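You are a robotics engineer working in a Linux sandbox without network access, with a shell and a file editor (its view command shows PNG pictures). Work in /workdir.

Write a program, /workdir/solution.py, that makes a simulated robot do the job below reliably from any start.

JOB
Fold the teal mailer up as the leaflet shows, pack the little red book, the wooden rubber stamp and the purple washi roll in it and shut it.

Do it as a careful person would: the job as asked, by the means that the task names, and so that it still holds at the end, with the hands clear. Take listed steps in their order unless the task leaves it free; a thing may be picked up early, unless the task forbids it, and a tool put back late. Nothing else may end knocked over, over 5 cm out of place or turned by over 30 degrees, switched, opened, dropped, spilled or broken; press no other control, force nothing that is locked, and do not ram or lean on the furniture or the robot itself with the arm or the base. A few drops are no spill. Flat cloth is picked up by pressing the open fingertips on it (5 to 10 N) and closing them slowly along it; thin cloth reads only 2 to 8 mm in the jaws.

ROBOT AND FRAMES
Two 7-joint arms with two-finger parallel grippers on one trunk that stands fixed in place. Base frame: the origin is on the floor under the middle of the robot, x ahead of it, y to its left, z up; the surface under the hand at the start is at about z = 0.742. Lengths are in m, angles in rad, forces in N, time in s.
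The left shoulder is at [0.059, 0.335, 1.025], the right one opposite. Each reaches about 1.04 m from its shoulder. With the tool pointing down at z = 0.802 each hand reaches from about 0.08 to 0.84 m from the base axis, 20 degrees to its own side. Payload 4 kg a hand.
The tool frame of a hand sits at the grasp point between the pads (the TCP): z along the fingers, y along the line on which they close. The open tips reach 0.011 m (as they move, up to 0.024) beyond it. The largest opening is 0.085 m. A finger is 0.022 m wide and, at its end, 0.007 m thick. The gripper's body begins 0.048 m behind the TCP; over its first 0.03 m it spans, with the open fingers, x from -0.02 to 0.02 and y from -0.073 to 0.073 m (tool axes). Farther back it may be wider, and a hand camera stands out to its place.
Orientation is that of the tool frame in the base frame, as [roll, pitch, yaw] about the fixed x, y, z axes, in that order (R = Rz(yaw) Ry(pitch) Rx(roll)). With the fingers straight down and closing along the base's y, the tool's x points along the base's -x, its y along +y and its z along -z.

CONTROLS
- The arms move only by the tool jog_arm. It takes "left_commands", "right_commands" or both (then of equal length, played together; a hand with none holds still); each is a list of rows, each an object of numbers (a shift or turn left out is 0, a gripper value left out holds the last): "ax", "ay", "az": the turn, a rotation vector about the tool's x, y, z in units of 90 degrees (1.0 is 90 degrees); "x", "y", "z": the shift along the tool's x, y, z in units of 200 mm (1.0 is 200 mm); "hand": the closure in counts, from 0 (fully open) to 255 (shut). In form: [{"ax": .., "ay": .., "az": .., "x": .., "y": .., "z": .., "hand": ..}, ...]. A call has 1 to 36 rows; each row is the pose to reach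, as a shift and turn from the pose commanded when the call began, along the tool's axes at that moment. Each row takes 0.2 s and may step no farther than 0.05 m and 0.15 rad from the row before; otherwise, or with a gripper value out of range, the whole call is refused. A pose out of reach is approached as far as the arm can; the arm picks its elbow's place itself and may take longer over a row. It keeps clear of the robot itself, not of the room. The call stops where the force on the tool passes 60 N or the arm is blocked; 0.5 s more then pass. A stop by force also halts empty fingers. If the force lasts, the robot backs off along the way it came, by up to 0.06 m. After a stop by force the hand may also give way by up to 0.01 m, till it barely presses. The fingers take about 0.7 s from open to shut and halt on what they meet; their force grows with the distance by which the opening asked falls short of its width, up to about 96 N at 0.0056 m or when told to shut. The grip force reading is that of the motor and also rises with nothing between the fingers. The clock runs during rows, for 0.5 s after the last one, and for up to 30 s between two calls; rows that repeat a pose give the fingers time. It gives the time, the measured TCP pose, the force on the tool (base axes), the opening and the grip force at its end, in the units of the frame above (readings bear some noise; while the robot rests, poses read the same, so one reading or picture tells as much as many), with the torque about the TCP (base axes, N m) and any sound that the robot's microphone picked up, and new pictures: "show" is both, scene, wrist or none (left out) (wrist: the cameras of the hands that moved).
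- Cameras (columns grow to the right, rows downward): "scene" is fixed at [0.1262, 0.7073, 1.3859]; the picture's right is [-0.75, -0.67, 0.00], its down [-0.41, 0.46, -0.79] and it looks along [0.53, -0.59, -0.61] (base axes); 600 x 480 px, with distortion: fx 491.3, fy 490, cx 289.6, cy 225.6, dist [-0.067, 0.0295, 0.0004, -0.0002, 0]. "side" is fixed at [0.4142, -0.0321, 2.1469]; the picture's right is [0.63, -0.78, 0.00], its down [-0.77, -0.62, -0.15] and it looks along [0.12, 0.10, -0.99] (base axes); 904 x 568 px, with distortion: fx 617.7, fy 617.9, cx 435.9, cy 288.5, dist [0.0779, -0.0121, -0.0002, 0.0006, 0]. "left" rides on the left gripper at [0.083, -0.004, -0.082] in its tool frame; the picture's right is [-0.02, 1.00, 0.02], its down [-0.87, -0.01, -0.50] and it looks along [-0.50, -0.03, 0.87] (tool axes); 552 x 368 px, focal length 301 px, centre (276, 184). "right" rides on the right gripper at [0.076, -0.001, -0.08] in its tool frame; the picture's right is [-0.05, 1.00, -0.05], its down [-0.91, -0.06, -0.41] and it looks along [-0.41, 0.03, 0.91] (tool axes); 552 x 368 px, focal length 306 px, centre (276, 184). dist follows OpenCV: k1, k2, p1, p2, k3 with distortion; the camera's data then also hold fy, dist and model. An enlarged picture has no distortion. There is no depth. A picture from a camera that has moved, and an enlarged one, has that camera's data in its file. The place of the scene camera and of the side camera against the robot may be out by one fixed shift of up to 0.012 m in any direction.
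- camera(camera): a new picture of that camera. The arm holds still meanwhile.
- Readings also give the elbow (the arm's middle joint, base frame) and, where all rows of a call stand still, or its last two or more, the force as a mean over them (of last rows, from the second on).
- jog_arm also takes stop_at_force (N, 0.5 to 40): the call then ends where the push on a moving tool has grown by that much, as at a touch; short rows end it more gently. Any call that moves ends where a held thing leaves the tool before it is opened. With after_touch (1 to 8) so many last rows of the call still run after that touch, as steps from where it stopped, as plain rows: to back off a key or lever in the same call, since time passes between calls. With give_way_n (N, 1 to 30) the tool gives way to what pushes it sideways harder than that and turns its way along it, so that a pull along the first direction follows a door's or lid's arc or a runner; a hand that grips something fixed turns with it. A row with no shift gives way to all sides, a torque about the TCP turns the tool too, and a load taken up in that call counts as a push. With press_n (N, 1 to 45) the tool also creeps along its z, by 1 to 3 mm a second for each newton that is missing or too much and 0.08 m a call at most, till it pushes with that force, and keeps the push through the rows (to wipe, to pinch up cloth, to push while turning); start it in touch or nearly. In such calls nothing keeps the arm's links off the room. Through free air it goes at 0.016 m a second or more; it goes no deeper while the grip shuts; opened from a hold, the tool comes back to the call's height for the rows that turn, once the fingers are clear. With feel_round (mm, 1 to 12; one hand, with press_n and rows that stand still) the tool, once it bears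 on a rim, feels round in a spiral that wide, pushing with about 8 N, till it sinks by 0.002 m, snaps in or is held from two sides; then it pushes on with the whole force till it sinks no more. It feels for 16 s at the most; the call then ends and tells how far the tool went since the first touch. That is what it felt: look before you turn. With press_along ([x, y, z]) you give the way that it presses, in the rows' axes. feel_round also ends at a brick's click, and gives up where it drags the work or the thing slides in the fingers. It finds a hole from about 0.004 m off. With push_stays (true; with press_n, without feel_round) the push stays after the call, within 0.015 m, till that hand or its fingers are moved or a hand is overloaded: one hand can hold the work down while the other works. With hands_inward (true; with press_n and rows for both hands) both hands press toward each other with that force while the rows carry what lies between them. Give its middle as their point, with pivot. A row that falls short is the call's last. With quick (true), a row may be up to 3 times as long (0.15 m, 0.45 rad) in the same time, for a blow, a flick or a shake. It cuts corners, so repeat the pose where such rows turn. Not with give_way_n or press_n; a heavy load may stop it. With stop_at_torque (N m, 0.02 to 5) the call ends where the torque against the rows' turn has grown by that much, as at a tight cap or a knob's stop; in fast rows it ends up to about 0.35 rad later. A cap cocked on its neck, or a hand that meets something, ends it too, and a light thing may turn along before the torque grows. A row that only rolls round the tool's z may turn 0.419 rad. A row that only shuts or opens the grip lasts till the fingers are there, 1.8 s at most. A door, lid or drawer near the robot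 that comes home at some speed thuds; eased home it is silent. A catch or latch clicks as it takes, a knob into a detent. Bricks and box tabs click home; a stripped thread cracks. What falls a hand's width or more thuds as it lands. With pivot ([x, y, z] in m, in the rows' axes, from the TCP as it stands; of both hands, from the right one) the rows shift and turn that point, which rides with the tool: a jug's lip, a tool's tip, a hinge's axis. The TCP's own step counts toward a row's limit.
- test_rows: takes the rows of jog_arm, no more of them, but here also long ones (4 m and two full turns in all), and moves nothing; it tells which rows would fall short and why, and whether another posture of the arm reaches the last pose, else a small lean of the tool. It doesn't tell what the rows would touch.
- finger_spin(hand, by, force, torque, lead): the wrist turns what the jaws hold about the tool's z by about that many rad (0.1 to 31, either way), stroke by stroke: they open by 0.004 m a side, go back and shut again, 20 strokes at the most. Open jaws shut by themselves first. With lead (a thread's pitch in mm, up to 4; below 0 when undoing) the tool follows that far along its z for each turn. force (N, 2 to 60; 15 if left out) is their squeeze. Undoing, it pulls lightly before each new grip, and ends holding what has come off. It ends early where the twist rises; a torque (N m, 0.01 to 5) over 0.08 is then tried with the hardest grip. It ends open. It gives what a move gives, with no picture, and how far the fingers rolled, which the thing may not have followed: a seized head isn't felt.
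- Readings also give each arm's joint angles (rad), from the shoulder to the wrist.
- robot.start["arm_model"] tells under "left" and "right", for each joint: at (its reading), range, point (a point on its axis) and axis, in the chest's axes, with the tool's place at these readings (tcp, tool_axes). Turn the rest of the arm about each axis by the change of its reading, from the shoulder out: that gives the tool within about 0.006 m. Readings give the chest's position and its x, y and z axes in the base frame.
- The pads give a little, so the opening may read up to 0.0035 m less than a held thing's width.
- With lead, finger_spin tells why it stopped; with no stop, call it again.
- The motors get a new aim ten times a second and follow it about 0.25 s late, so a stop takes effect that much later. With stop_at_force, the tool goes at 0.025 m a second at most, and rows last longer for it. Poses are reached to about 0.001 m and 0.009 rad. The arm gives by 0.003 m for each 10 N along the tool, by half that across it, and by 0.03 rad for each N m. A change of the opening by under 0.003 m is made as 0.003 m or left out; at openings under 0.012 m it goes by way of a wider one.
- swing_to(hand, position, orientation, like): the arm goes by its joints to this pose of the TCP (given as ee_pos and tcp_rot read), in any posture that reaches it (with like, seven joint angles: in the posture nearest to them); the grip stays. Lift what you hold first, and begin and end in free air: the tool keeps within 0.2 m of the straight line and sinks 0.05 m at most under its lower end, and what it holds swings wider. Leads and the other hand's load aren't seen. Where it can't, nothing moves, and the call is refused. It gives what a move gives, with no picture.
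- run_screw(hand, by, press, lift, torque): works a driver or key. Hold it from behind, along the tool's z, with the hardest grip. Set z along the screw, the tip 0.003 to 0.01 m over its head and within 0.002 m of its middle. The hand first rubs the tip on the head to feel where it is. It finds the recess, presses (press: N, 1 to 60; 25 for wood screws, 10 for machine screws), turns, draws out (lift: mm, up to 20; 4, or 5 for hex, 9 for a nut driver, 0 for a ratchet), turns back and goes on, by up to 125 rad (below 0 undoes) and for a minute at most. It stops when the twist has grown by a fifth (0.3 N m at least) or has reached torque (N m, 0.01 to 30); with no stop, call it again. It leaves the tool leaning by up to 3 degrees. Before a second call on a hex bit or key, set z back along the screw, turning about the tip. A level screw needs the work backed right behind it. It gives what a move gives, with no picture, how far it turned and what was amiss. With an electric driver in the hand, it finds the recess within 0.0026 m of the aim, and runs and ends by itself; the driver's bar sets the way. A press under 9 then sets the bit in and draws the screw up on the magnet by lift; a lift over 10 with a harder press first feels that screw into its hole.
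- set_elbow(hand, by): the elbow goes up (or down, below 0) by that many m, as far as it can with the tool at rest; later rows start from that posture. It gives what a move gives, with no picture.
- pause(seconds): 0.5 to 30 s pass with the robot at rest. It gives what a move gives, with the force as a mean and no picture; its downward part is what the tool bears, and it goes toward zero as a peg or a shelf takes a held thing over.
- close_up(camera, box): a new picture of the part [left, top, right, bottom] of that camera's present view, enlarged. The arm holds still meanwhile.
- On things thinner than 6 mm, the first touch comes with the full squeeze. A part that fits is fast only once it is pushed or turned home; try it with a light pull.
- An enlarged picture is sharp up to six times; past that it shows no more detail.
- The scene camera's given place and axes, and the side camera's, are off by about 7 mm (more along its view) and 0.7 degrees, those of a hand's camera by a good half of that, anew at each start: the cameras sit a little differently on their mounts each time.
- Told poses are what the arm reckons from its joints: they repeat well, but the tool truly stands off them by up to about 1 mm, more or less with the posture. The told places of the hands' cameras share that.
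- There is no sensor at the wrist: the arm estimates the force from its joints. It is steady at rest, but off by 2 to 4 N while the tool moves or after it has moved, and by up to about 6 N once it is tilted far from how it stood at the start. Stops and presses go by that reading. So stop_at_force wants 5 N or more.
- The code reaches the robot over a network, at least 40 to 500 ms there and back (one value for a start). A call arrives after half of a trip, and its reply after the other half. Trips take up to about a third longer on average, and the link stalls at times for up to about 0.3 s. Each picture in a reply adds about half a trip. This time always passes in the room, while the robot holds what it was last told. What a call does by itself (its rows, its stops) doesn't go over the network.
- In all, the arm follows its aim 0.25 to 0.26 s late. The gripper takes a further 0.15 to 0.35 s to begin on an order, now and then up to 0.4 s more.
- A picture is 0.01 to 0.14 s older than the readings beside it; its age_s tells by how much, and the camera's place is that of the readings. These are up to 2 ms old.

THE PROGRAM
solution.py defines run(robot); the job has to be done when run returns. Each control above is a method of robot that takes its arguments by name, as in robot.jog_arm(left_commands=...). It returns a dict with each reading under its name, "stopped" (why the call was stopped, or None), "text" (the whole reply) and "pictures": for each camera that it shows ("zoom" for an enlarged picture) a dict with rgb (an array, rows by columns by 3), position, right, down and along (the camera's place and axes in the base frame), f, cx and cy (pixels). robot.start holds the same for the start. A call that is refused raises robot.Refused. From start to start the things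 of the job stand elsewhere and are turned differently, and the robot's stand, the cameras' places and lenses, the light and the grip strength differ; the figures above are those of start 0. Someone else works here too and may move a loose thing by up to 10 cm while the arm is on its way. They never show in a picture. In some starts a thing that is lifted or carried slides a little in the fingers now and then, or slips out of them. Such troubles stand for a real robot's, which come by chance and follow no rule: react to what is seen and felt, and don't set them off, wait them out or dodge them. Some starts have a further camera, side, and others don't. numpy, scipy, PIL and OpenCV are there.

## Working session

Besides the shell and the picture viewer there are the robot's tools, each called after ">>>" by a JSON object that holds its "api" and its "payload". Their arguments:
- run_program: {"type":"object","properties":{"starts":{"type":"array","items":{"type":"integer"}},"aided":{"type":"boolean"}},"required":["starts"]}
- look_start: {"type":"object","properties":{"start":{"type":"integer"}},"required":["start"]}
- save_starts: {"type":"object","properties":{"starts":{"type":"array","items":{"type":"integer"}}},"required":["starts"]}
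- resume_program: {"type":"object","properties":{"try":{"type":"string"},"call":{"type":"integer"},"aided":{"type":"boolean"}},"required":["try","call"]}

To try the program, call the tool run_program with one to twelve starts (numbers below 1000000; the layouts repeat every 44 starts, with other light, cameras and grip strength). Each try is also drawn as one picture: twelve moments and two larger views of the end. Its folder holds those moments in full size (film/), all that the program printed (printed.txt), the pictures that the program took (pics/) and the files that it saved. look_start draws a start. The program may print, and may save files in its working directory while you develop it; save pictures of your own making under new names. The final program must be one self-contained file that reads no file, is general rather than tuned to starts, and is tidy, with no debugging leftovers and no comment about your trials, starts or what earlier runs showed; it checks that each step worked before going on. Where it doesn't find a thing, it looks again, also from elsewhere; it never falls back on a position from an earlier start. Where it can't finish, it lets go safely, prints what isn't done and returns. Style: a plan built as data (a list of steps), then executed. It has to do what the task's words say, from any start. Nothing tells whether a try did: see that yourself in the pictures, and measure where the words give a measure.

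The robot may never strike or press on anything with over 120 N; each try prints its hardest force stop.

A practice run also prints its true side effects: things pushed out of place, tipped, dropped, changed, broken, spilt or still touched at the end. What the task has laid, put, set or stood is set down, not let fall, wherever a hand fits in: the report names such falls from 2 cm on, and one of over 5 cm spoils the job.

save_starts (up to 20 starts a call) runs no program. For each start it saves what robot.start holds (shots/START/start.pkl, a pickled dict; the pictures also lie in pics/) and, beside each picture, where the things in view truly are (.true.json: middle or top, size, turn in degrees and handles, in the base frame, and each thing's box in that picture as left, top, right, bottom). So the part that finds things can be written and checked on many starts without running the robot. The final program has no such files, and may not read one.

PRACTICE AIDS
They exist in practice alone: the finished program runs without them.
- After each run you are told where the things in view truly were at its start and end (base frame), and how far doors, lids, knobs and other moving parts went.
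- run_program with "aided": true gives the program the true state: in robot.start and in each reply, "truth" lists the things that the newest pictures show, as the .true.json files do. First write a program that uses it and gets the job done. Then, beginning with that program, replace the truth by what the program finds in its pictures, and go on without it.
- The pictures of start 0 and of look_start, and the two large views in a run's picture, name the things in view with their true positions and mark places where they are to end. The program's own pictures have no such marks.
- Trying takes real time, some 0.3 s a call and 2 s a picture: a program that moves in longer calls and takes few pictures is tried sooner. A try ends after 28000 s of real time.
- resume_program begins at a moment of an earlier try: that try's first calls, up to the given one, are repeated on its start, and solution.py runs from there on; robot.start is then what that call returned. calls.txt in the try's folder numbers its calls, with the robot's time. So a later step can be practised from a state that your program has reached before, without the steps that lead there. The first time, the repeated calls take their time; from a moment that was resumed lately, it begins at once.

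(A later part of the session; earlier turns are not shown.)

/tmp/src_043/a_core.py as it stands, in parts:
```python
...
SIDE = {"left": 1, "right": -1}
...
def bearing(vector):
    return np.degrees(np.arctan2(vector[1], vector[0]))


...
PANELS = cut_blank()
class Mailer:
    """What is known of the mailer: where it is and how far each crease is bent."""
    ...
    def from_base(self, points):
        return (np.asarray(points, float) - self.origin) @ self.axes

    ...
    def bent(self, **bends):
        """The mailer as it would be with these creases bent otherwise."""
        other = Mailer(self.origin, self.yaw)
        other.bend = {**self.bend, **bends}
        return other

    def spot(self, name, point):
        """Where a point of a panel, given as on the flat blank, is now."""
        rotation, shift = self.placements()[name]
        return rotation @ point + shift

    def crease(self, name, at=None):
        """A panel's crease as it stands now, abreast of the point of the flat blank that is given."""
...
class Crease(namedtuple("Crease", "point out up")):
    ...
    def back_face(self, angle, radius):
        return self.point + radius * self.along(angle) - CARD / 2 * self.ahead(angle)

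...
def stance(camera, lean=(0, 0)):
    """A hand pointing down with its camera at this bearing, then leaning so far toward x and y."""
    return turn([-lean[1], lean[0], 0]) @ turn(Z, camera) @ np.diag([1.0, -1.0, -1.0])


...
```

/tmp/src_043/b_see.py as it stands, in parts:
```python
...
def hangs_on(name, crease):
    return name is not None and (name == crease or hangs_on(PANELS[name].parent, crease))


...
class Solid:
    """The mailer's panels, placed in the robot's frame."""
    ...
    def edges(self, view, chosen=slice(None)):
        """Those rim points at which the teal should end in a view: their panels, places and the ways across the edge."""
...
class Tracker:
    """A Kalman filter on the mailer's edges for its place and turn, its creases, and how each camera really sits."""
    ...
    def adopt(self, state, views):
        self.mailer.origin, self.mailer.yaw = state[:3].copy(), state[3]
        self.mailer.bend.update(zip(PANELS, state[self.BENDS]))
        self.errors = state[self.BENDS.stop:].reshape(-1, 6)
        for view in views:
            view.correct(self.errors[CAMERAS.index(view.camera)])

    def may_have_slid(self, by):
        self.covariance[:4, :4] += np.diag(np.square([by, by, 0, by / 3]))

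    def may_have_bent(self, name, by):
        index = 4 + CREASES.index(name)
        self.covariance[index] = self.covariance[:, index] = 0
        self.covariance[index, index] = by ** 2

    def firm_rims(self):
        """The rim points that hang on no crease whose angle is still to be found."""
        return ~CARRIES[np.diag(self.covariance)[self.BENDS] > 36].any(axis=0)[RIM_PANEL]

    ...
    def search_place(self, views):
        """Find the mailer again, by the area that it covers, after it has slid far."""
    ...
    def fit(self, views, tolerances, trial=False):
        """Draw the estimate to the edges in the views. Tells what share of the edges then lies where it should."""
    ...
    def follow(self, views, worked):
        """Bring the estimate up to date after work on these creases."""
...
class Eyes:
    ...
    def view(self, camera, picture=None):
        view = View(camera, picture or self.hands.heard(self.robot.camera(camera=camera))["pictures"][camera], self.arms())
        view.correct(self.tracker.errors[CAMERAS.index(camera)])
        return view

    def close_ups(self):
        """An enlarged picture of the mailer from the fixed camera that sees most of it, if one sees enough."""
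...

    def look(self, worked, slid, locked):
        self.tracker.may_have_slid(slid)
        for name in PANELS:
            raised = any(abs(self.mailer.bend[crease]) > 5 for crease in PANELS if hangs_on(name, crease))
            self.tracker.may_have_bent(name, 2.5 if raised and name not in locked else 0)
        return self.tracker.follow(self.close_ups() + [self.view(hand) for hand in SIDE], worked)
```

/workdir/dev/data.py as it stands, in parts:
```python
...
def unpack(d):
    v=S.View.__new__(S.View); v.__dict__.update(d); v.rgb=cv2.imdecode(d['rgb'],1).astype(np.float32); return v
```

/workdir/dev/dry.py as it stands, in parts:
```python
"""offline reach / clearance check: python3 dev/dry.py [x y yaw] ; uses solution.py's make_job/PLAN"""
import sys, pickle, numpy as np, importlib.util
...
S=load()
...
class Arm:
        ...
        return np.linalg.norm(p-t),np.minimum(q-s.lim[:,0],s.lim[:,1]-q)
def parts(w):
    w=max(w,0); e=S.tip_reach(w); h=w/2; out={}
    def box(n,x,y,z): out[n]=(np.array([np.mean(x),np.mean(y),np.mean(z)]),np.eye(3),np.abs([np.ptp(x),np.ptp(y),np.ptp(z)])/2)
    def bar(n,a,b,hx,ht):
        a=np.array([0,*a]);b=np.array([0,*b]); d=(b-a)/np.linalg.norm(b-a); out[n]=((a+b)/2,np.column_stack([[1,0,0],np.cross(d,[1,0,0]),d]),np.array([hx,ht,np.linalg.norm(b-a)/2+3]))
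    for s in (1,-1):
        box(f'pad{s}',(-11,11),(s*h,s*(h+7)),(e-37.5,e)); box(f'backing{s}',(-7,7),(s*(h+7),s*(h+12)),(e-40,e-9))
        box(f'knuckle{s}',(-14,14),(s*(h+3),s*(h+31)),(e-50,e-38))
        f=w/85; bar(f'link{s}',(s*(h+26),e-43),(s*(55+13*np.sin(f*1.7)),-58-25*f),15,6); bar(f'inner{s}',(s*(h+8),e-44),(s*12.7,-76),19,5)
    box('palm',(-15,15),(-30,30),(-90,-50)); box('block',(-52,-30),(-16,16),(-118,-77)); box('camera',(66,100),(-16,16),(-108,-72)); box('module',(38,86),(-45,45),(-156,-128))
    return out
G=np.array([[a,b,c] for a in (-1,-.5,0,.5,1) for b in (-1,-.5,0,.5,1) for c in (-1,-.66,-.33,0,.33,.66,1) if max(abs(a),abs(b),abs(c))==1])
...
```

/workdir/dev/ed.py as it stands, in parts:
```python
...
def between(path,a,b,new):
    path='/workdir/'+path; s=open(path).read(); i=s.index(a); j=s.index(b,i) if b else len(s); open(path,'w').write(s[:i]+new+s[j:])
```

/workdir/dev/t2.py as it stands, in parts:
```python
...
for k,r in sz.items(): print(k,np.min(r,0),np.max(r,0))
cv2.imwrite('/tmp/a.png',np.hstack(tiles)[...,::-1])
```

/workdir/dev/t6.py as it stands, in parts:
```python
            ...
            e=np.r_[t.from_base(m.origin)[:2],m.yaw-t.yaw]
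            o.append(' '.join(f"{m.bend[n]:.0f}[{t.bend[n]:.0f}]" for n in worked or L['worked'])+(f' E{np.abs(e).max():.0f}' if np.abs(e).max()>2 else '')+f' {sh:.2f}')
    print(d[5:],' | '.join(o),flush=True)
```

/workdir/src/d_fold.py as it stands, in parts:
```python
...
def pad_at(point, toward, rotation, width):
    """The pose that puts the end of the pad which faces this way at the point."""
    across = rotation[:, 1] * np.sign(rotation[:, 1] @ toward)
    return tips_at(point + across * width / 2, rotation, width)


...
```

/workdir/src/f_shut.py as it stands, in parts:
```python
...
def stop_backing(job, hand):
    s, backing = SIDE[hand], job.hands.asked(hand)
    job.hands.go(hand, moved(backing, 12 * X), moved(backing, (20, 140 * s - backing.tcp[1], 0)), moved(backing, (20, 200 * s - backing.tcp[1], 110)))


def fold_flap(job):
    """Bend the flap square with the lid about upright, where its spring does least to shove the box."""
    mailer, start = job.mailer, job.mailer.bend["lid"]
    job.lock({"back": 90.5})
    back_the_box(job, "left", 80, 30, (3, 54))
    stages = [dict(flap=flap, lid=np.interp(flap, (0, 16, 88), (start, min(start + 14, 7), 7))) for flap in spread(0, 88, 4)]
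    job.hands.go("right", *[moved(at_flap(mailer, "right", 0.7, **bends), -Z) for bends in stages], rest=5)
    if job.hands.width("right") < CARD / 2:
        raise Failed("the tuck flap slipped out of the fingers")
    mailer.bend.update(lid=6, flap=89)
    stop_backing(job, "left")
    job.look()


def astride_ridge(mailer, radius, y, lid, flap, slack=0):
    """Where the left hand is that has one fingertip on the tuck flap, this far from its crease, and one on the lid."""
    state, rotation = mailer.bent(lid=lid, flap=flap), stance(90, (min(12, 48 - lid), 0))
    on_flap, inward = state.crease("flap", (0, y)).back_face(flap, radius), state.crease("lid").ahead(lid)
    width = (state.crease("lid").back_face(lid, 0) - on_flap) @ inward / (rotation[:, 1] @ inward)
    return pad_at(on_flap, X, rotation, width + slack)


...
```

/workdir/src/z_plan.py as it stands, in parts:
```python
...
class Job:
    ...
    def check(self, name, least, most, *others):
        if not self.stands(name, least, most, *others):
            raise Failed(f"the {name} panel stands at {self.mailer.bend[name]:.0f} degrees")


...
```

```bash
cd /workdir && export OMP_NUM_THREADS=1 && cat > /tmp/g.py <<'E'
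import sys; sys.path.insert(0,'dev'); from data import *
import importlib.util
src=open('dev/dry.py').read(); g={'S':S,'np':np}; exec(src[src.index('def parts(w)'):src.index('\n',src.index('    return out',src.index('def parts(w)')))],g)
m=S.Mailer(); m.bend.update(back=90.5,front=90)
def draw(pose,lid,flap):
    im=np.full((520,330,3),255,np.uint8); P=lambda p:(int((p[0]+90)*1.7),int(510-p[2]*1.7))
    st=m.bent(lid=lid,flap=flap); pts=[st.spot('front',(-132,0,1.5)),(-59,0,1.5),(59,0,1.5),st.spot('back',(132,0,1.5)),st.spot('lid',(246.7,0,1.5)),st.spot('flap',(313,0,1.5))]
    cv2.polylines(im,[np.array([P(p) for p in pts])],False,(128,128,0),4)
    for n,(c,R,h) in g['parts'](pose.width).items():
        C=[pose.tcp+pose.rotation@(c+R@(h*[a,b,d])) for a in(1,-1) for b in(1,-1) for d in(1,-1)]
        cv2.polylines(im,[cv2.convexHull(np.array([P(p) for p in C]))],True,(0,0,0),1)
    cv2.putText(im,f'{lid} {flap} w{pose.width:.0f}',(5,500),0,.6,(0,0,255),1); return im
def guiding(lid):
    guide,on=np.array([np.interp(lid,(66,84),(-57,-65)),0,81]),m.crease('lid',(0,0)).back_face(lid,61); s=on-guide
    return S.pad_at(guide,S.X,S.stance(90,(-S.bearing(s[::2]),0)),np.linalg.norm(s))
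ims=[draw(S.astride_ridge(m,36,0,l,f,s),l,f) for l,f,s in [(6,89,8),(24,104,4),(44,122,0),(67,122,0)]]+[draw(guiding(68),68,103)]
cv2.imwrite('/tmp/a.png',np.hstack(ims))
E
python3 /tmp/g.py; SIDE=1 dev/b2 43:52 29
```

```text
resume 043_start52 call 347
```

View /tmp/a.png

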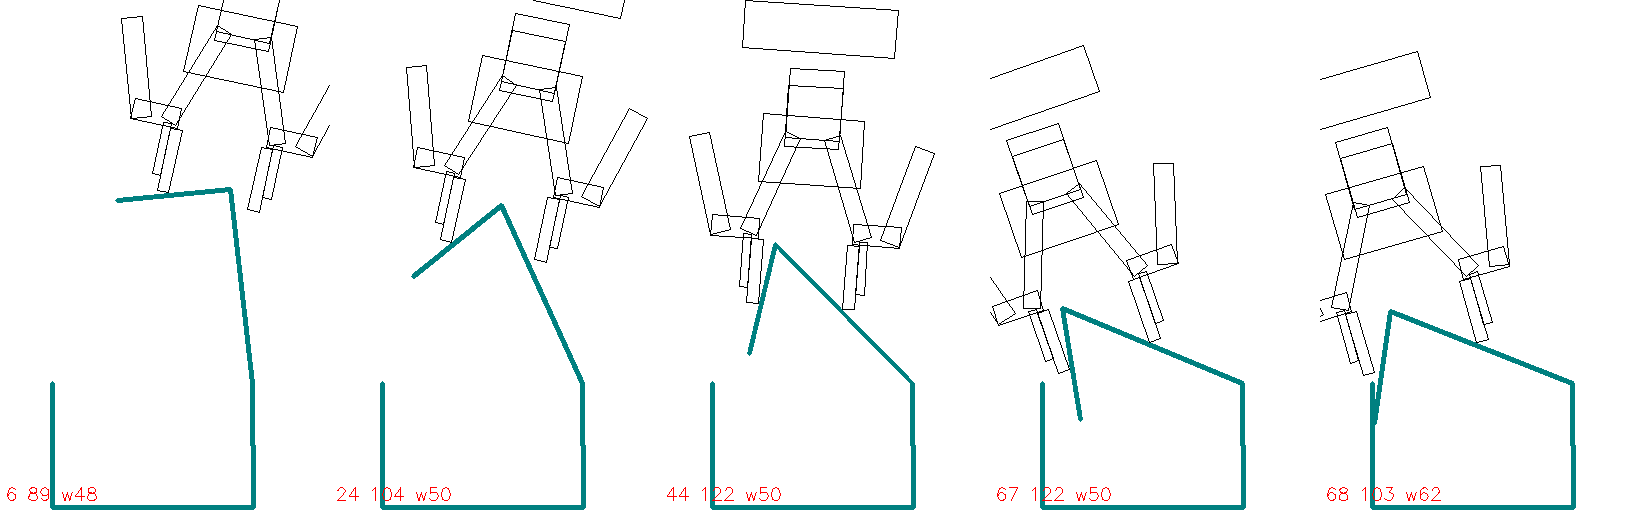

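>>> {"api": "resume_program", "payload": {"try": "043_start52", "call": 347, "aided": true}}

```text
start 52: the program ran to its end; ended at 663 s after 41 calls; force stops 0; side effects: none; picture: runs/044_start52/film.png
truly, at the start (base frame, m): teal mailer middle [0.394, 0.217, 0.737], turned -81.0 degrees; little red book middle [0.635, -0.159, 0.749], turned -172.0 degrees; teal mailer inside top [0.398, 0.217, 0.739], turned -81.0 degrees; wooden rubber stamp middle [0.552, -0.196, 0.75], turned -78.0 degrees; purple washi roll middle [0.479, -0.192, 0.749], turned -158.0 degrees; teal mailer back wall middle [0.488, 0.232, 0.737], turned to -0.0 degrees (shut 90.0, open 0.0); order board middle [0.563, -0.174, 0.743], turned -87.0 degrees; teal mailer lid middle [0.581, 0.247, 0.737], turned to -0.0 degrees (shut 90.0, open 0.0); teal mailer left back ear middle [0.468, 0.351, 0.737], turned to 0.0 degrees (shut 90.0, open 0.0); teal mailer right back ear middle [0.506, 0.112, 0.737], turned to 0.0 degrees (shut 90.0, open 0.0); teal mailer left lid wing middle [0.563, 0.36, 0.737], turned to 0.0 degrees (shut 90.0, open 0.0); teal mailer right lid wing middle [0.599, 0.134, 0.737], turned to 0.0 degrees (shut 90.0, open 0.0); teal mailer left outer wall middle [0.373, 0.35, 0.737], turned to -0.0 degrees (shut 90.0, open 0.0); teal mailer right outer wall middle [0.415, 0.083, 0.737], turned to -0.0 degrees (shut 90.0, open 0.0); teal mailer tuck flap middle [0.67, 0.261, 0.737], turned to -0.0 degrees (shut 90.0, open 0.0); teal mailer front wall middle [0.3, 0.202, 0.737], turned to -0.0 degrees (shut 90.0, open 0.0)
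truly, at the end (base frame, m): teal mailer middle [0.539, 0.205, 0.737], turned -89.0 degrees; little red book middle [0.543, 0.253, 0.747], turned -2.0 degrees; teal mailer inside top [0.543, 0.205, 0.739], turned -89.0 degrees; wooden rubber stamp middle [0.516, 0.175, 0.747], turned -89.0 degrees; purple washi roll middle [0.563, 0.172, 0.755], turned -133.0 degrees; teal mailer left wall top middle [0.537, 0.3, 0.811], turned to 87.6 degrees (shut 90.0, open 0.0); teal mailer right wall top middle [0.54, 0.109, 0.811], turned to 89.3 degrees (shut 90.0, open 0.0); teal mailer left lid wing middle [0.538, 0.29, 0.782], turned to 92.4 degrees (shut 90.0, open 0.0); teal mailer right back ear middle [0.572, 0.11, 0.772], turned to 89.5 degrees (shut 90.0, open 0.0); teal mailer lid middle [0.539, 0.205, 0.809], turned to 90.7 degrees (shut 90.0, open 0.0); teal mailer left front ear middle [0.504, 0.299, 0.773], turned to 89.5 degrees (shut 90.0, open 0.0); teal mailer left inner wall middle [0.537, 0.296, 0.775], turned to 91.9 degrees (shut 90.0, open 0.0); teal mailer left outer wall middle [0.537, 0.303, 0.774], turned to 89.6 degrees (shut 90.0, open 0.0); teal mailer right outer wall middle [0.541, 0.106, 0.774], turned to 89.6 degrees (shut 90.0, open 0.0); teal mailer right lid wing middle [0.542, 0.119, 0.782], turned to 93.7 degrees (shut 90.0, open 0.0); teal mailer right inner wall middle [0.54, 0.113, 0.775], turned to 90.1 degrees (shut 90.0, open 0.0)
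truly, parts that move: teal mailer back wall turns from 90 (shut) to 0 (open) degrees: -0 at the start, -0 to 152.4 on the way, 90.8 at the end; teal mailer lid turns from 90 (shut) to 0 (open) degrees: -0 at the start, -5.7 to 91.5 on the way, 90.7 at the end; teal mailer left back ear turns from 90 (shut) to 0 (open) degrees: 0 at the start, -39.9 to 159.9 on the way, 89.5 at the end; teal mailer right back ear turns from 90 (shut) to 0 (open) degrees: 0 at the start, -39.9 to 162.1 on the way, 89.5 at the end; teal mailer left lid wing turns from 90 (shut) to 0 (open) degrees: 0 at the start, -0.2 to 157.9 on the way, 92.4 at the end; teal mailer right lid wing turns from 90 (shut) to 0 (open) degrees: 0 at the start, 0 to 160.1 on the way, 93.7 at the end; teal mailer left outer wall turns from 90 (shut) to 0 (open) degrees: -0 at the start, -0 to 90.4 on the way, 89.6 at the end; teal mailer right outer wall turns from 90 (shut) to 0 (open) degrees: -0 at the start, -0 to 90.3 on the way, 89.6 at the end
```

```bash
cd /workdir; dev/s 44 52 29 32 | grep -v "go_freely\|stop_backing\|File\|\^\^\|raise " | cut -c1-170
```

```text
# 044_start52
== 29 fold the tuck flap in
351 LOOK(1 0 0) 0.91 zerr-0.1 front=90 back=91 lid=3 lfe=90 lbe=90 lo=90 lt=90 li=90 lw=92 rfe=90 rbe=90 ro=90 rt=90 ri=90 rw=94 book(6 47 11 -3) stamp(-22 -28 11 89) rol
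352 605s back_the_box L(72.1 79.9 30.7) e(0.2 -0.1 0.7) F(1 -1 -3) w0.0
353 611s fold_flap R(-2.9 -60.3 183.8) e(-0.2 -0.4 1.0) F(1 -1 3) w2.9 g82
   LOST
357 LOOK(17 1 0) 0.77 ERR(-0.8 2.0 0.2) lid=15 flap=89[78]
== 30 change hands
359 620s take_ridge L(17.2 -19.7 176.1) e(0.4 0.4 3.7) F(0 1 5) w50.7
360 623s leave_flap R(-20.2 -61.7 186.3) e(0.3 -0.4 -0.3) F(4 0 -3) w17.9
361 625s leave_flap R(-71.9 -156.3 179.3) e(-0.8 -0.1 0.7) F(3 1 -2) w17.9
364 LOOK(4 -3 1) 0.34 ERR(-11.6 -0.7 1.4) lid=19[24] flap=74[64]
368 LOOK(12 1 -1) 0.82 ERR(-0.4 1.2 0.0) lid=26 flap=64
369 633s back_the_box R(72.5 -30.8 49.5) e(0.5 -0.8 -0.5) F(2 -1 -2) w0.0
== 31 tuck the flap in
370 637s lower_ridge L(-9.8 -18.8 126.2) e(-1.1 -0.2 2.4) F(-2 1 4) w45.5 g4
373 LOOK(3 0 0) 0.94 lid=44 flap=113
374 643s lower_ridge L(-24.1 -18.5 95.2) e(-1.4 0.4 1.6) F(-3 1 3) w45.2
377 LOOK(2 0 1) 0.86 ERR(1.5 1.0 1.2) lid=66 flap=119[116]
378 648s tuck_flap_in L(-32.8 -17.9 80.1) e(0.9 0.5 1.2) F(-2 1 4) w63.2
382 LOOK(-1 -1 -1) 0.90 lid=87 flap=89[92]
== 32 press the lid home
383 654s press_lid_home L(-40.1 -0.4 100.9) e(-0.2 -0.4 0.9) F(0 2 0) w0.0
384 659s press_lid_home L(-38.9 -0.4 71.4) e(0.9 -0.3 6.4) F(-3 2 12) w0.0
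385 662s press_lid_home L(-39.8 100.2 200.6) e(0.2 0.2 0.6) F(0 0 -0) w0.0
388 LOOK(0 0 0) 0.91 lid=90
```

```bash
cd /workdir && ls runs/044_start52 runs/044_start52/film | head -40 | tr '\n' ' '; ls runs/044_start52/pics | tail -5; grep -o "^[0-9]* .*roll([^)]*)" runs/044_start52/log.txt | sed 's/ .*roll/ roll/'; dev/s 43 52 24 25 | cut -c1-150 | tail -22
```

```text
runs/044_start52: calls.txt film film.png log.txt look_351.pkl look_357.pkl look_364.pkl look_368.pkl look_373.pkl look_377.pkl look_382.pkl look_388.pkl pics printed.txt solution.py state_29.pkl state_30.pkl state_31.pkl state_32.pkl state_33.pkl  runs/044_start52/film: 00_0s.png 01_26s.png 02_55s.png 03_84s.png 04_107s.png 05_150s.png 06_207s.png 07_267s.png 08_336s.png 09_416s.png 10_544s.png 11_663s.png 433_zoom.png
434_left.json
434_left.png
435_right.json
435_right.png
351 roll(22 -33 19 46)
290   FIND roll 0.77 (-10 -392 22 0) w50.6 ERR(2 0 0 0 -1) 
291 502s take R(-10.0 -392.4 34.0) e(0.2 -0.5 -0.1) F(1 -2 1) w60.3
292 504s take R(-10.5 -392.2 11.5) e(-0.2 -0.3 -0.5) F(0 -1 3) w60.3
293 506s take R(-10.1 -392.5 9.8) e(-0.2 -0.4 -0.3) F(0 -1 3) w50.7 g16
295 507s take R(-9.8 -392.9 42.6) e(0.1 -0.8 0.5) F(0 1 0) w50.7 g15
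296 510s carry_in R(-30.0 -265.2 48.4) e(0.1 -0.3 -0.3) F(2 0 1) w50.7 g15
297 513s carry_in R(-15.3 -29.4 107.8) e(-0.3 -0.4 -0.0) F(1 -2 1) w50.7 g15
300 LOOK(0 0 0) 0.75 back=86 stamp(-21 -27 11 90) roll(-18 -29 111 51)
   SEAT 0.73 scale - 0 (-2.8 0.9 3.7) tilt 8
302 516s carry_in R(29.8 -29.0 33.4) e(0.8 -0.0 0.5) F(1 0 3) w50.7 g15
303 518s set_down R(29.5 -28.7 16.8) e(0.5 0.2 6.9) F(2 0 2) w50.7 g13 J(0.8 1.2 -0.6 0.8 0.8 1.3 1.9)
   ! stopped in row 8 (right hand): the force on the tool changed by as much as was asked
304 520s set_down R(29.3 -28.6 17.8) e(0.0 0.0 0.0) F(2 0 1) w55.9
305 521s carry_in R(29.0 -28.9 92.1) e(-0.3 -0.4 -0.7) F(-1 -1 1) w55.9
306 523s box_is_fuller R(-15.2 -0.1 104.9) e(-0.2 -0.2 0.0) F(1 0 1) w84.8
308 526s box_is_fuller R(-30.7 -264.6 110.1) e(-0.7 0.4 0.2) F(0 1 0) w84.8
   COVERED 9063 True
== 25 take hold of the lid
309 529s go_freely L(55.5 107.5 250.8) e(-0.3 -0.1 0.1) F(1 1 -2) w60.3
312 LOOK(7 5 2) 0.89 ERR(-1.4 1.3 -0.5) flap=-0 roll(19 -33 20 46)
313 535s hold_flap L(53.2 59.9 235.1) e(0.2 -0.0 0.0) F(1 0 -3) w2.9 g82
316 LOOK(1 0 0) 0.86 ERR(-1.6 1.5 -0.2)
```

View /workdir/runs/044_start52/film.png

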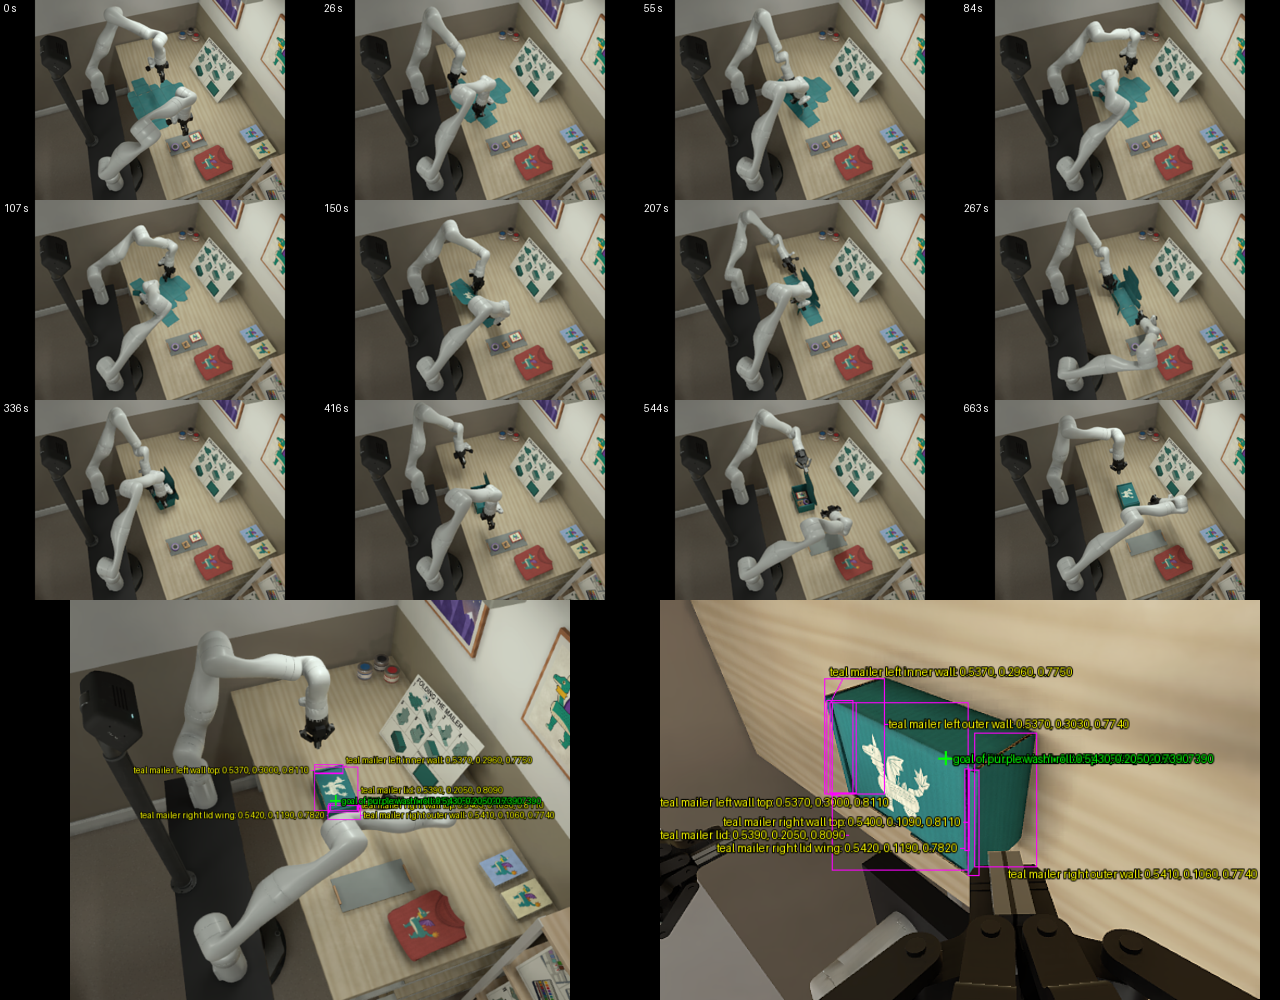

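```bash
cd /workdir && export OMP_NUM_THREADS=1 && cat > /tmp/h.py <<'E'
import sys; sys.path.insert(0,'dev'); from data import *
def load(f):
    L=pickle.load(open(f,'rb')); m=S.Mailer(); K=S.Tracker(m); V=[unpack(v) for v in L['views']]; K.adopt(L['state'],V); K.covariance=L['cov'].copy()
    t=S.Mailer(); t.__dict__.update(L['truth'] or m.__dict__); return L,m,K,V,t
def show(tag,m,t,sh): print(tag,np.r_[t.from_base(m.origin)[:2],m.yaw-t.yaw],[f"{m.bend[n]:.0f}[{t.bend[n]:.0f}]" for n in('lid','flap')],round(sh,2))
for f in ['runs/044_start52/look_364.pkl','runs/044_start52/look_357.pkl']:
    L,m,K,V,t=load(f); show('prior',m,t,0)
    for n in('lid','flap'): K.may_have_bent(n,10)
    print([len(S.Solid(m).edges(v,K.firm_rims())[0]) for v in V]); show('trial',m,t,K.fit(V,(5,4,3,2),trial=True))
    L,m,K,V,t=load(f); K.may_have_slid(10); show('slid10',m,t,K.follow(V,('lid','flap')))
    L,m,K,V,t=load(f); K.search_place(V); show('search',m,t,K.follow(V,('lid','flap')))
    L,m,K,V,t=load(f); K.follow(V,('lid','flap')); K.may_have_slid(4);  show('twice',m,t,K.follow(V,('lid','flap')))
E
python3 /tmp/h.py; cat runs/043_*/log.txt runs/037_*/log.txt | grep -o "LOOK moved([^)]*) [0-9.]*" | awk '{print int($NF*10)}' | sort -n | uniq -c
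```

```text
prior [-15.9   2.2   0.4] ['15[24]', '89[64]'] 0
[156, 0, 48]
trial [-5.5  0.4 -0.9] ['15[24]', '89[64]'] 0.6
slid10 [-4.8  0.   1.3] ['23[24]', '68[64]'] 0.36
search [-1.5  0.8  1.5] ['24[24]', '65[64]'] 0.62
twice [-0.5  0.3  0.3] ['24[24]', '64[64]'] 0.83
prior [-17.5   0.6  -0.1] ['6[16]', '89[78]'] 0
[69, 164, 3]
trial [-16.9   1.1  -0.6] ['6[16]', '89[78]'] 0.3
slid10 [-0.7  2.   0.2] ['15[16]', '81[78]'] 0.77
search [-0.7  2.   0.2] ['15[16]', '81[78]'] 0.77
twice [-0.6  1.8  0.2] ['15[16]', '80[78]'] 0.76
      1 5
      7 6
     31 7
    150 8
    972 9
     53 10
```

```bash
cd /workdir && export OMP_NUM_THREADS=1 && python3 - <<'E'
import sys; sys.path.insert(0,'dev'); from ed import *
between('src/b_see.py','    def look(self, worked, slid, locked):',None,'''    def look(self, worked, slid, locked):
        """Bring the estimate up to date, with a second look if the first fits badly. Tells how well it fits, 0 to 1."""
        for _ in range(2):
            self.tracker.may_have_slid(slid)
            for name in PANELS:
                raised = any(abs(self.mailer.bend[crease]) > 5 for crease in PANELS if hangs_on(name, crease))
                self.tracker.may_have_bent(name, 2.5 if raised and name not in locked else 0)
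            share = self.tracker.follow(self.close_ups() + [self.view(hand) for hand in SIDE], worked)
            if share > 0.55:
                break
        return share
''')
sub('src/f_shut.py','''    """Bend the flap square with the lid about upright, where its spring does least to shove the box."""''','''    """Bend the flap and the lid together, so that their creases balance and do not shove the box."""''','(start, min(start + 14, 7), 7)','(start, min(start + 14, 16), 16)','''lid=6, flap=89)
    stop_backing(job, "left")
    job.look()''','''lid=15, flap=89)
    stop_backing(job, "left")
    job.check("lid", 0, 35, "flap")''')
E
SIDE=1 dev/b2 && python3 dev/dry.py 470 240 20 0 32 | grep -i "limit\|short\|err\|time" | cut -c1-150 | tail
```

```text
  t=349.7 l n=10 LIMIT (0.18, 'lj4') short 0 j6=0.02 lid:4(camera@0) left front ear:-1(palm@9) left outer:-2(palm@8) left top:-4(palm@9) left inner:-5
  t=351.0 l n= 2 LIMIT (0.18, 'lj4') short 0 floor:-3(pad1@0) front:1(inner1@0) left front ear:-5(palm@0) left back ear:4(pad1@0) left outer:-6(palm@0
  t=352.3 l n= 2 LIMIT (0.18, 'lj4') short 0 floor:0(pad1@0) front:2(inner1@0) left front ear:-1(palm@0) left back ear:4(pad1@0) left outer:-3(palm@0)
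  t=353.4 l n= 1 LIMIT (0.18, 'lj4') short 0 floor:0(pad1@0) front:2(inner1@0) left front ear:-1(palm@0) left back ear:4(pad1@0) left outer:-3(palm@0)
  t=355.3 l n= 5 LIMIT (0.18, 'lj4') short 0 floor:0(pad1@0) front:2(inner1@0) left front ear:-1(palm@0) left back ear:4(pad1@0) left outer:-3(palm@0)
  t=357.4 l n= 6 LIMIT (0.19, 'lj4') short 0 j6=0.10 left front ear:1(pad1@0) left back ear:4(pad1@0) left outer:4(pad1@0) left top:0(inner1@0) left i
  t=455.6 r n= 5 LIMIT (0.19, 'rj4') short 0
  t=457.9 r n= 7 LIMIT (0.19, 'rj4') short 0
time 601.4000000000002
```

>>> {"api": "run_program", "payload": {"starts": [45,48,51,58,59,60,61,62,63,64,66,67], "aided": true}}

```text
start 45: the program ran to its end; ended at 659 s after 392 calls; force stops 0; side effects: none; picture: runs/045_start45/film.png
truly, at the start (base frame, m): teal mailer middle [0.36, 0.229, 0.746], turned -94.0 degrees; little red book middle [0.622, -0.112, 0.758], turned -27.0 degrees; teal mailer inside top [0.364, 0.228, 0.747], turned -94.0 degrees; wooden rubber stamp middle [0.436, -0.136, 0.759], turned -70.0 degrees; purple washi roll middle [0.531, -0.139, 0.759], turned -78.0 degrees; teal mailer back wall middle [0.456, 0.222, 0.746], turned to -0.0 degrees (shut 90.0, open 0.0); teal mailer left back ear middle [0.462, 0.343, 0.746], turned to 0.0 degrees (shut 90.0, open 0.0); teal mailer lid middle [0.549, 0.216, 0.746], turned to -0.0 degrees (shut 90.0, open 0.0); teal mailer left lid wing middle [0.557, 0.33, 0.746], turned to 0.0 degrees (shut 90.0, open 0.0); teal mailer left outer wall middle [0.369, 0.363, 0.746], turned to -0.0 degrees (shut 90.0, open 0.0); teal mailer left wall top middle [0.372, 0.403, 0.746], turned to 0.0 degrees (shut 90.0, open 0.0);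 teal mailer right back ear middle [0.446, 0.101, 0.746], turned to 0.0 degrees (shut 90.0, open 0.0); teal mailer tuck flap middle [0.639, 0.21, 0.746], turned to -0.0 degrees (shut 90.0, open 0.0); teal mailer right lid wing middle [0.541, 0.102, 0.746], turned to 0.0 degrees (shut 90.0, open 0.0); order board middle [0.536, -0.122, 0.751], turned -84.0 degrees; teal mailer left inner wall middle [0.374, 0.442, 0.746], turned to 0.0 degrees (shut 90.0, open 0.0)
truly, at the end (base frame, m): teal mailer middle [0.513, 0.203, 0.746], turned -92.0 degrees; little red book middle [0.52, 0.246, 0.755], turned -5.0 degrees; teal mailer inside top [0.517, 0.203, 0.747], turned -92.0 degrees; wooden rubber stamp middle [0.488, 0.176, 0.756], turned 88.0 degrees; purple washi roll middle [0.54, 0.171, 0.756], turned -48.0 degrees; teal mailer left wall top middle [0.517, 0.298, 0.819], turned to 86.2 degrees (shut 90.0, open 0.0); teal mailer right wall top middle [0.51, 0.108, 0.819], turned to 86.9 degrees (shut 90.0, open 0.0); teal mailer left lid wing middle [0.518, 0.289, 0.789], turned to 92.6 degrees (shut 90.0, open 0.0); teal mailer lid middle [0.514, 0.203, 0.816], turned to 91.5 degrees (shut 90.0, open 0.0); teal mailer left front ear middle [0.484, 0.299, 0.781], turned to 89.5 degrees (shut 90.0, open 0.0); teal mailer right back ear middle [0.542, 0.107, 0.78], turned to 89.5 degrees (shut 90.0, open 0.0); teal mailer left inner wall middle [0.516, 0.295, 0.783], turned to 93.2 degrees (shut 90.0, open 0.0); teal mailer left outer wall middle [0.517, 0.302, 0.782], turned to 89.6 degrees (shut 90.0, open 0.0); teal mailer right outer wall middle [0.51, 0.105, 0.782], turned to 89.6 degrees (shut 90.0, open 0.0); teal mailer left back ear middle [0.549, 0.297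, 0.78], turned to 89.5 degrees (shut 90.0, open 0.0); teal mailer right lid wing middle [0.512, 0.118, 0.789], turned to 93.7 degrees (shut 90.0, open 0.0)
truly, parts that move: teal mailer back wall turns from 90 (shut) to 0 (open) degrees: -0 at the start, -0 to 163.2 on the way, 90.8 at the end; teal mailer left back ear turns from 90 (shut) to 0 (open) degrees: 0 at the start, -78.8 to 160.8 on the way, 89.5 at the end; teal mailer lid turns from 90 (shut) to 0 (open) degrees: -0 at the start, -26.6 to 91.5 on the way, 91.5 at the end; teal mailer left lid wing turns from 90 (shut) to 0 (open) degrees: 0 at the start, 0 to 158.6 on the way, 92.6 at the end; teal mailer left outer wall turns from 90 (shut) to 0 (open) degrees: -0 at the start, -0 to 90.3 on the way, 89.6 at the end; teal mailer left wall top turns from 90 (shut) to 0 (open) degrees: 0 at the start, 0 to 99.2 on the way, 86.2 at the end; teal mailer right back ear turns from 90 (shut) to 0 (open) degrees: 0 at the start, -78.8 to 163.2 on the way, 89.5 at the end; teal mailer tuck flap turns from 90 (shut) to 0 (open) degrees: -0 at the start, -0.4 to 119.3 on the way, 88.1 at the end

start 48: the program ran to its end; ended at 691 s after 386 calls; force stops 0; side effects: none; picture: runs/045_start48/film.png
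truly, at the start (base frame, m): teal mailer middle [0.499, 0.203, 0.739], turned -116.0 degrees; little red book middle [0.529, -0.239, 0.751], turned 22.0 degrees; teal mailer inside top [0.502, 0.201, 0.741], turned -116.0 degrees; wooden rubber stamp middle [0.439, -0.234, 0.752], turned 65.0 degrees; purple washi roll middle [0.37, -0.235, 0.751], turned -155.0 degrees; teal mailer front wall middle [0.413, 0.244, 0.739], turned to 0.0 degrees (shut 90.0, open 0.0); order board middle [0.454, -0.226, 0.745], turned -92.0 degrees; teal mailer left outer wall middle [0.557, 0.324, 0.739], turned to -0.0 degrees (shut 90.0, open 0.0); teal mailer left front ear middle [0.466, 0.353, 0.739], turned to -0.0 degrees (shut 90.0, open 0.0); teal mailer back wall middle [0.585, 0.161, 0.739], turned to -0.0 degrees (shut 90.0, open 0.0); teal mailer left wall top middle [0.574, 0.36, 0.739], turned to 0.0 degrees (shut 90.0, open 0.0); teal mailer left back ear middle [0.636, 0.271, 0.739], turned to 0.0 degrees (shut 90.0, open 0.0); teal mailer right front ear middle [0.361, 0.134, 0.739], turned to -0.0 degrees (shut 90.0, open 0.0); teal mailer right outer wall middle [0.44, 0.081, 0.739], turned to -0.0 degrees (shut 90.0, open 0.0); teal mailer left inner wall middle [0.591, 0.396, 0.739], turned to 0.0 degrees (shut 90.0, open 0.0); teal mailer right back ear middle [0.531, 0.053, 0.739], turned to 0.0 degrees (shut 90.0, open 0.0)
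truly, at the end (base frame, m): teal mailer middle [0.5, 0.202, 0.739], turned -91.0 degrees; little red book middle [0.501, 0.247, 0.748], turned 179.0 degrees; teal mailer inside top [0.504, 0.202, 0.741], turned -91.0 degrees; wooden rubber stamp middle [0.476, 0.175, 0.749], turned 89.0 degrees; purple washi roll middle [0.524, 0.171, 0.748], turned -129.0 degrees; teal mailer left wall top middle [0.501, 0.297, 0.812], turned to 87.6 degrees (shut 90.0, open 0.0); teal mailer right wall top middle [0.498, 0.106, 0.812], turned to 87.0 degrees (shut 90.0, open 0.0); teal mailer left lid wing middle [0.502, 0.287, 0.783], turned to 93.2 degrees (shut 90.0, open 0.0); teal mailer lid middle [0.5, 0.202, 0.81], turned to 91.5 degrees (shut 90.0, open 0.0); teal mailer right back ear middle [0.53, 0.106, 0.774], turned to 89.5 degrees (shut 90.0, open 0.0); teal mailer left front ear middle [0.468, 0.297, 0.775], turned to 89.5 degrees (shut 90.0, open 0.0); teal mailer left inner wall middle [0.501, 0.293, 0.777], turned to 91.9 degrees (shut 90.0, open 0.0); teal mailer left outer wall middle [0.501, 0.3, 0.776], turned to 89.6 degrees (shut 90.0, open 0.0); teal mailer right outer wall middle [0.498, 0.103, 0.776], turned to 89.6 degrees (shut 90.0, open 0.0); teal mailer right lid wing middle [0.5, 0.116, 0.783], turned to 93.7 degrees (shut 90.0, open 0.0); teal mailer right inner wall middle [0.498, 0.11, 0.777], turned to 92.4 degrees (shut 90.0, open 0.0)
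truly, parts that move: teal mailer front wall turns from 90 (shut) to 0 (open) degrees: 0 at the start, 0 to 161.6 on the way, 89.4 at the end; teal mailer left outer wall turns from 90 (shut) to 0 (open) degrees: -0 at the start, -0 to 90.4 on the way, 89.6 at the end; teal mailer left front ear turns from 90 (shut) to 0 (open) degrees: -0 at the start, -78.9 to 171.5 on the way, 89.5 at the end; teal mailer back wall turns from 90 (shut) to 0 (open) degrees: -0 at the start, -0 to 163.2 on the way, 90.8 at the end; teal mailer left wall top turns from 90 (shut) to 0 (open) degrees: 0 at the start, 0 to 99.1 on the way, 87.6 at the end; teal mailer left back ear turns from 90 (shut) to 0 (open) degrees: 0 at the start, -78.8 to 167.5 on the way, 89.5 at the end; teal mailer right front ear turns from 90 (shut) to 0 (open) degrees: -0 at the start, -78.9 to 171.6 on the way, 89.5 at the end; teal mailer right outer wall turns from 90 (shut) to 0 (open) degrees: -0 at the start, -0 to 90.4 on the way, 89.6 at the end

start 51: the program ran to its end; ended at 707 s after 392 calls; force stops 0; side effects: none; picture: runs/045_start51/film.png
truly, at the start (base frame, m): teal mailer middle [0.412, 0.214, 0.746], turned -77.0 degrees; little red book middle [0.519, -0.209, 0.759], turned 142.0 degrees; teal mailer inside top [0.415, 0.214, 0.748], turned -77.0 degrees; wooden rubber stamp middle [0.43, -0.226, 0.759], turned 111.0 degrees; purple washi roll middle [0.345, -0.231, 0.759], turned -171.0 degrees; order board middle [0.439, -0.217, 0.752], turned -94.0 degrees; teal mailer right inner wall middle [0.46, 0.005, 0.746], turned to 0.0 degrees (shut 90.0, open 0.0); teal mailer back wall middle [0.505, 0.235, 0.746], turned to -0.0 degrees (shut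 90.0, open 0.0); folded red t-shirt middle [0.573, -0.432, 0.775]; teal mailer lid middle [0.596, 0.257, 0.746], turned to -0.0 degrees (shut 90.0, open 0.0); teal mailer left back ear middle [0.475, 0.353, 0.746], turned to 0.0 degrees (shut 90.0, open 0.0); teal mailer right wall top middle [0.451, 0.043, 0.746], turned to 0.0 degrees (shut 90.0, open 0.0); folded red t-shirt middle [0.577, -0.425, 0.755]; teal mailer right back ear middle [0.531, 0.117, 0.746], turned to 0.0 degrees (shut 90.0, open 0.0); teal mailer left outer wall middle [0.381, 0.345, 0.746], turned to -0.0 degrees (shut 90.0, open 0.0); teal mailer left lid wing middle [0.57, 0.368, 0.746], turned to 0.0 degrees (shut 90.0, open 0.0)
truly, at the end (base frame, m): teal mailer middle [0.501, 0.201, 0.746], turned -90.0 degrees; little red book middle [0.501, 0.244, 0.756], turned 179.0 degrees; teal mailer inside top [0.505, 0.201, 0.748], turned -90.0 degrees; wooden rubber stamp middle [0.475, 0.173, 0.756], turned -90.0 degrees; purple washi roll middle [0.528, 0.171, 0.756], turned -139.0 degrees; teal mailer left wall top middle [0.5, 0.296, 0.819], turned to 87.3 degrees (shut 90.0, open 0.0); teal mailer right wall top middle [0.501, 0.105, 0.819], turned to 87.1 degrees (shut 90.0, open 0.0); teal mailer left lid wing middle [0.502, 0.286, 0.79], turned to 93.0 degrees (shut 90.0, open 0.0); teal mailer lid middle [0.501, 0.201, 0.817], turned to 91.5 degrees (shut 90.0, open 0.0); teal mailer left front ear middle [0.467, 0.295, 0.782], turned to 89.5 degrees (shut 90.0, open 0.0); teal mailer right back ear middle [0.533, 0.106, 0.781], turned to 89.5 degrees (shut 90.0, open 0.0); teal mailer left inner wall middle [0.5, 0.292, 0.784], turned to 92.2 degrees (shut 90.0, open 0.0); teal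 mailer left outer wall middle [0.5, 0.299, 0.783], turned to 89.6 degrees (shut 90.0, open 0.0); teal mailer right outer wall middle [0.501, 0.102, 0.783], turned to 89.6 degrees (shut 90.0, open 0.0); teal mailer right lid wing middle [0.503, 0.116, 0.79], turned to 94.0 degrees (shut 90.0, open 0.0); teal mailer left back ear middle [0.532, 0.296, 0.781], turned to 89.5 degrees (shut 90.0, open 0.0)
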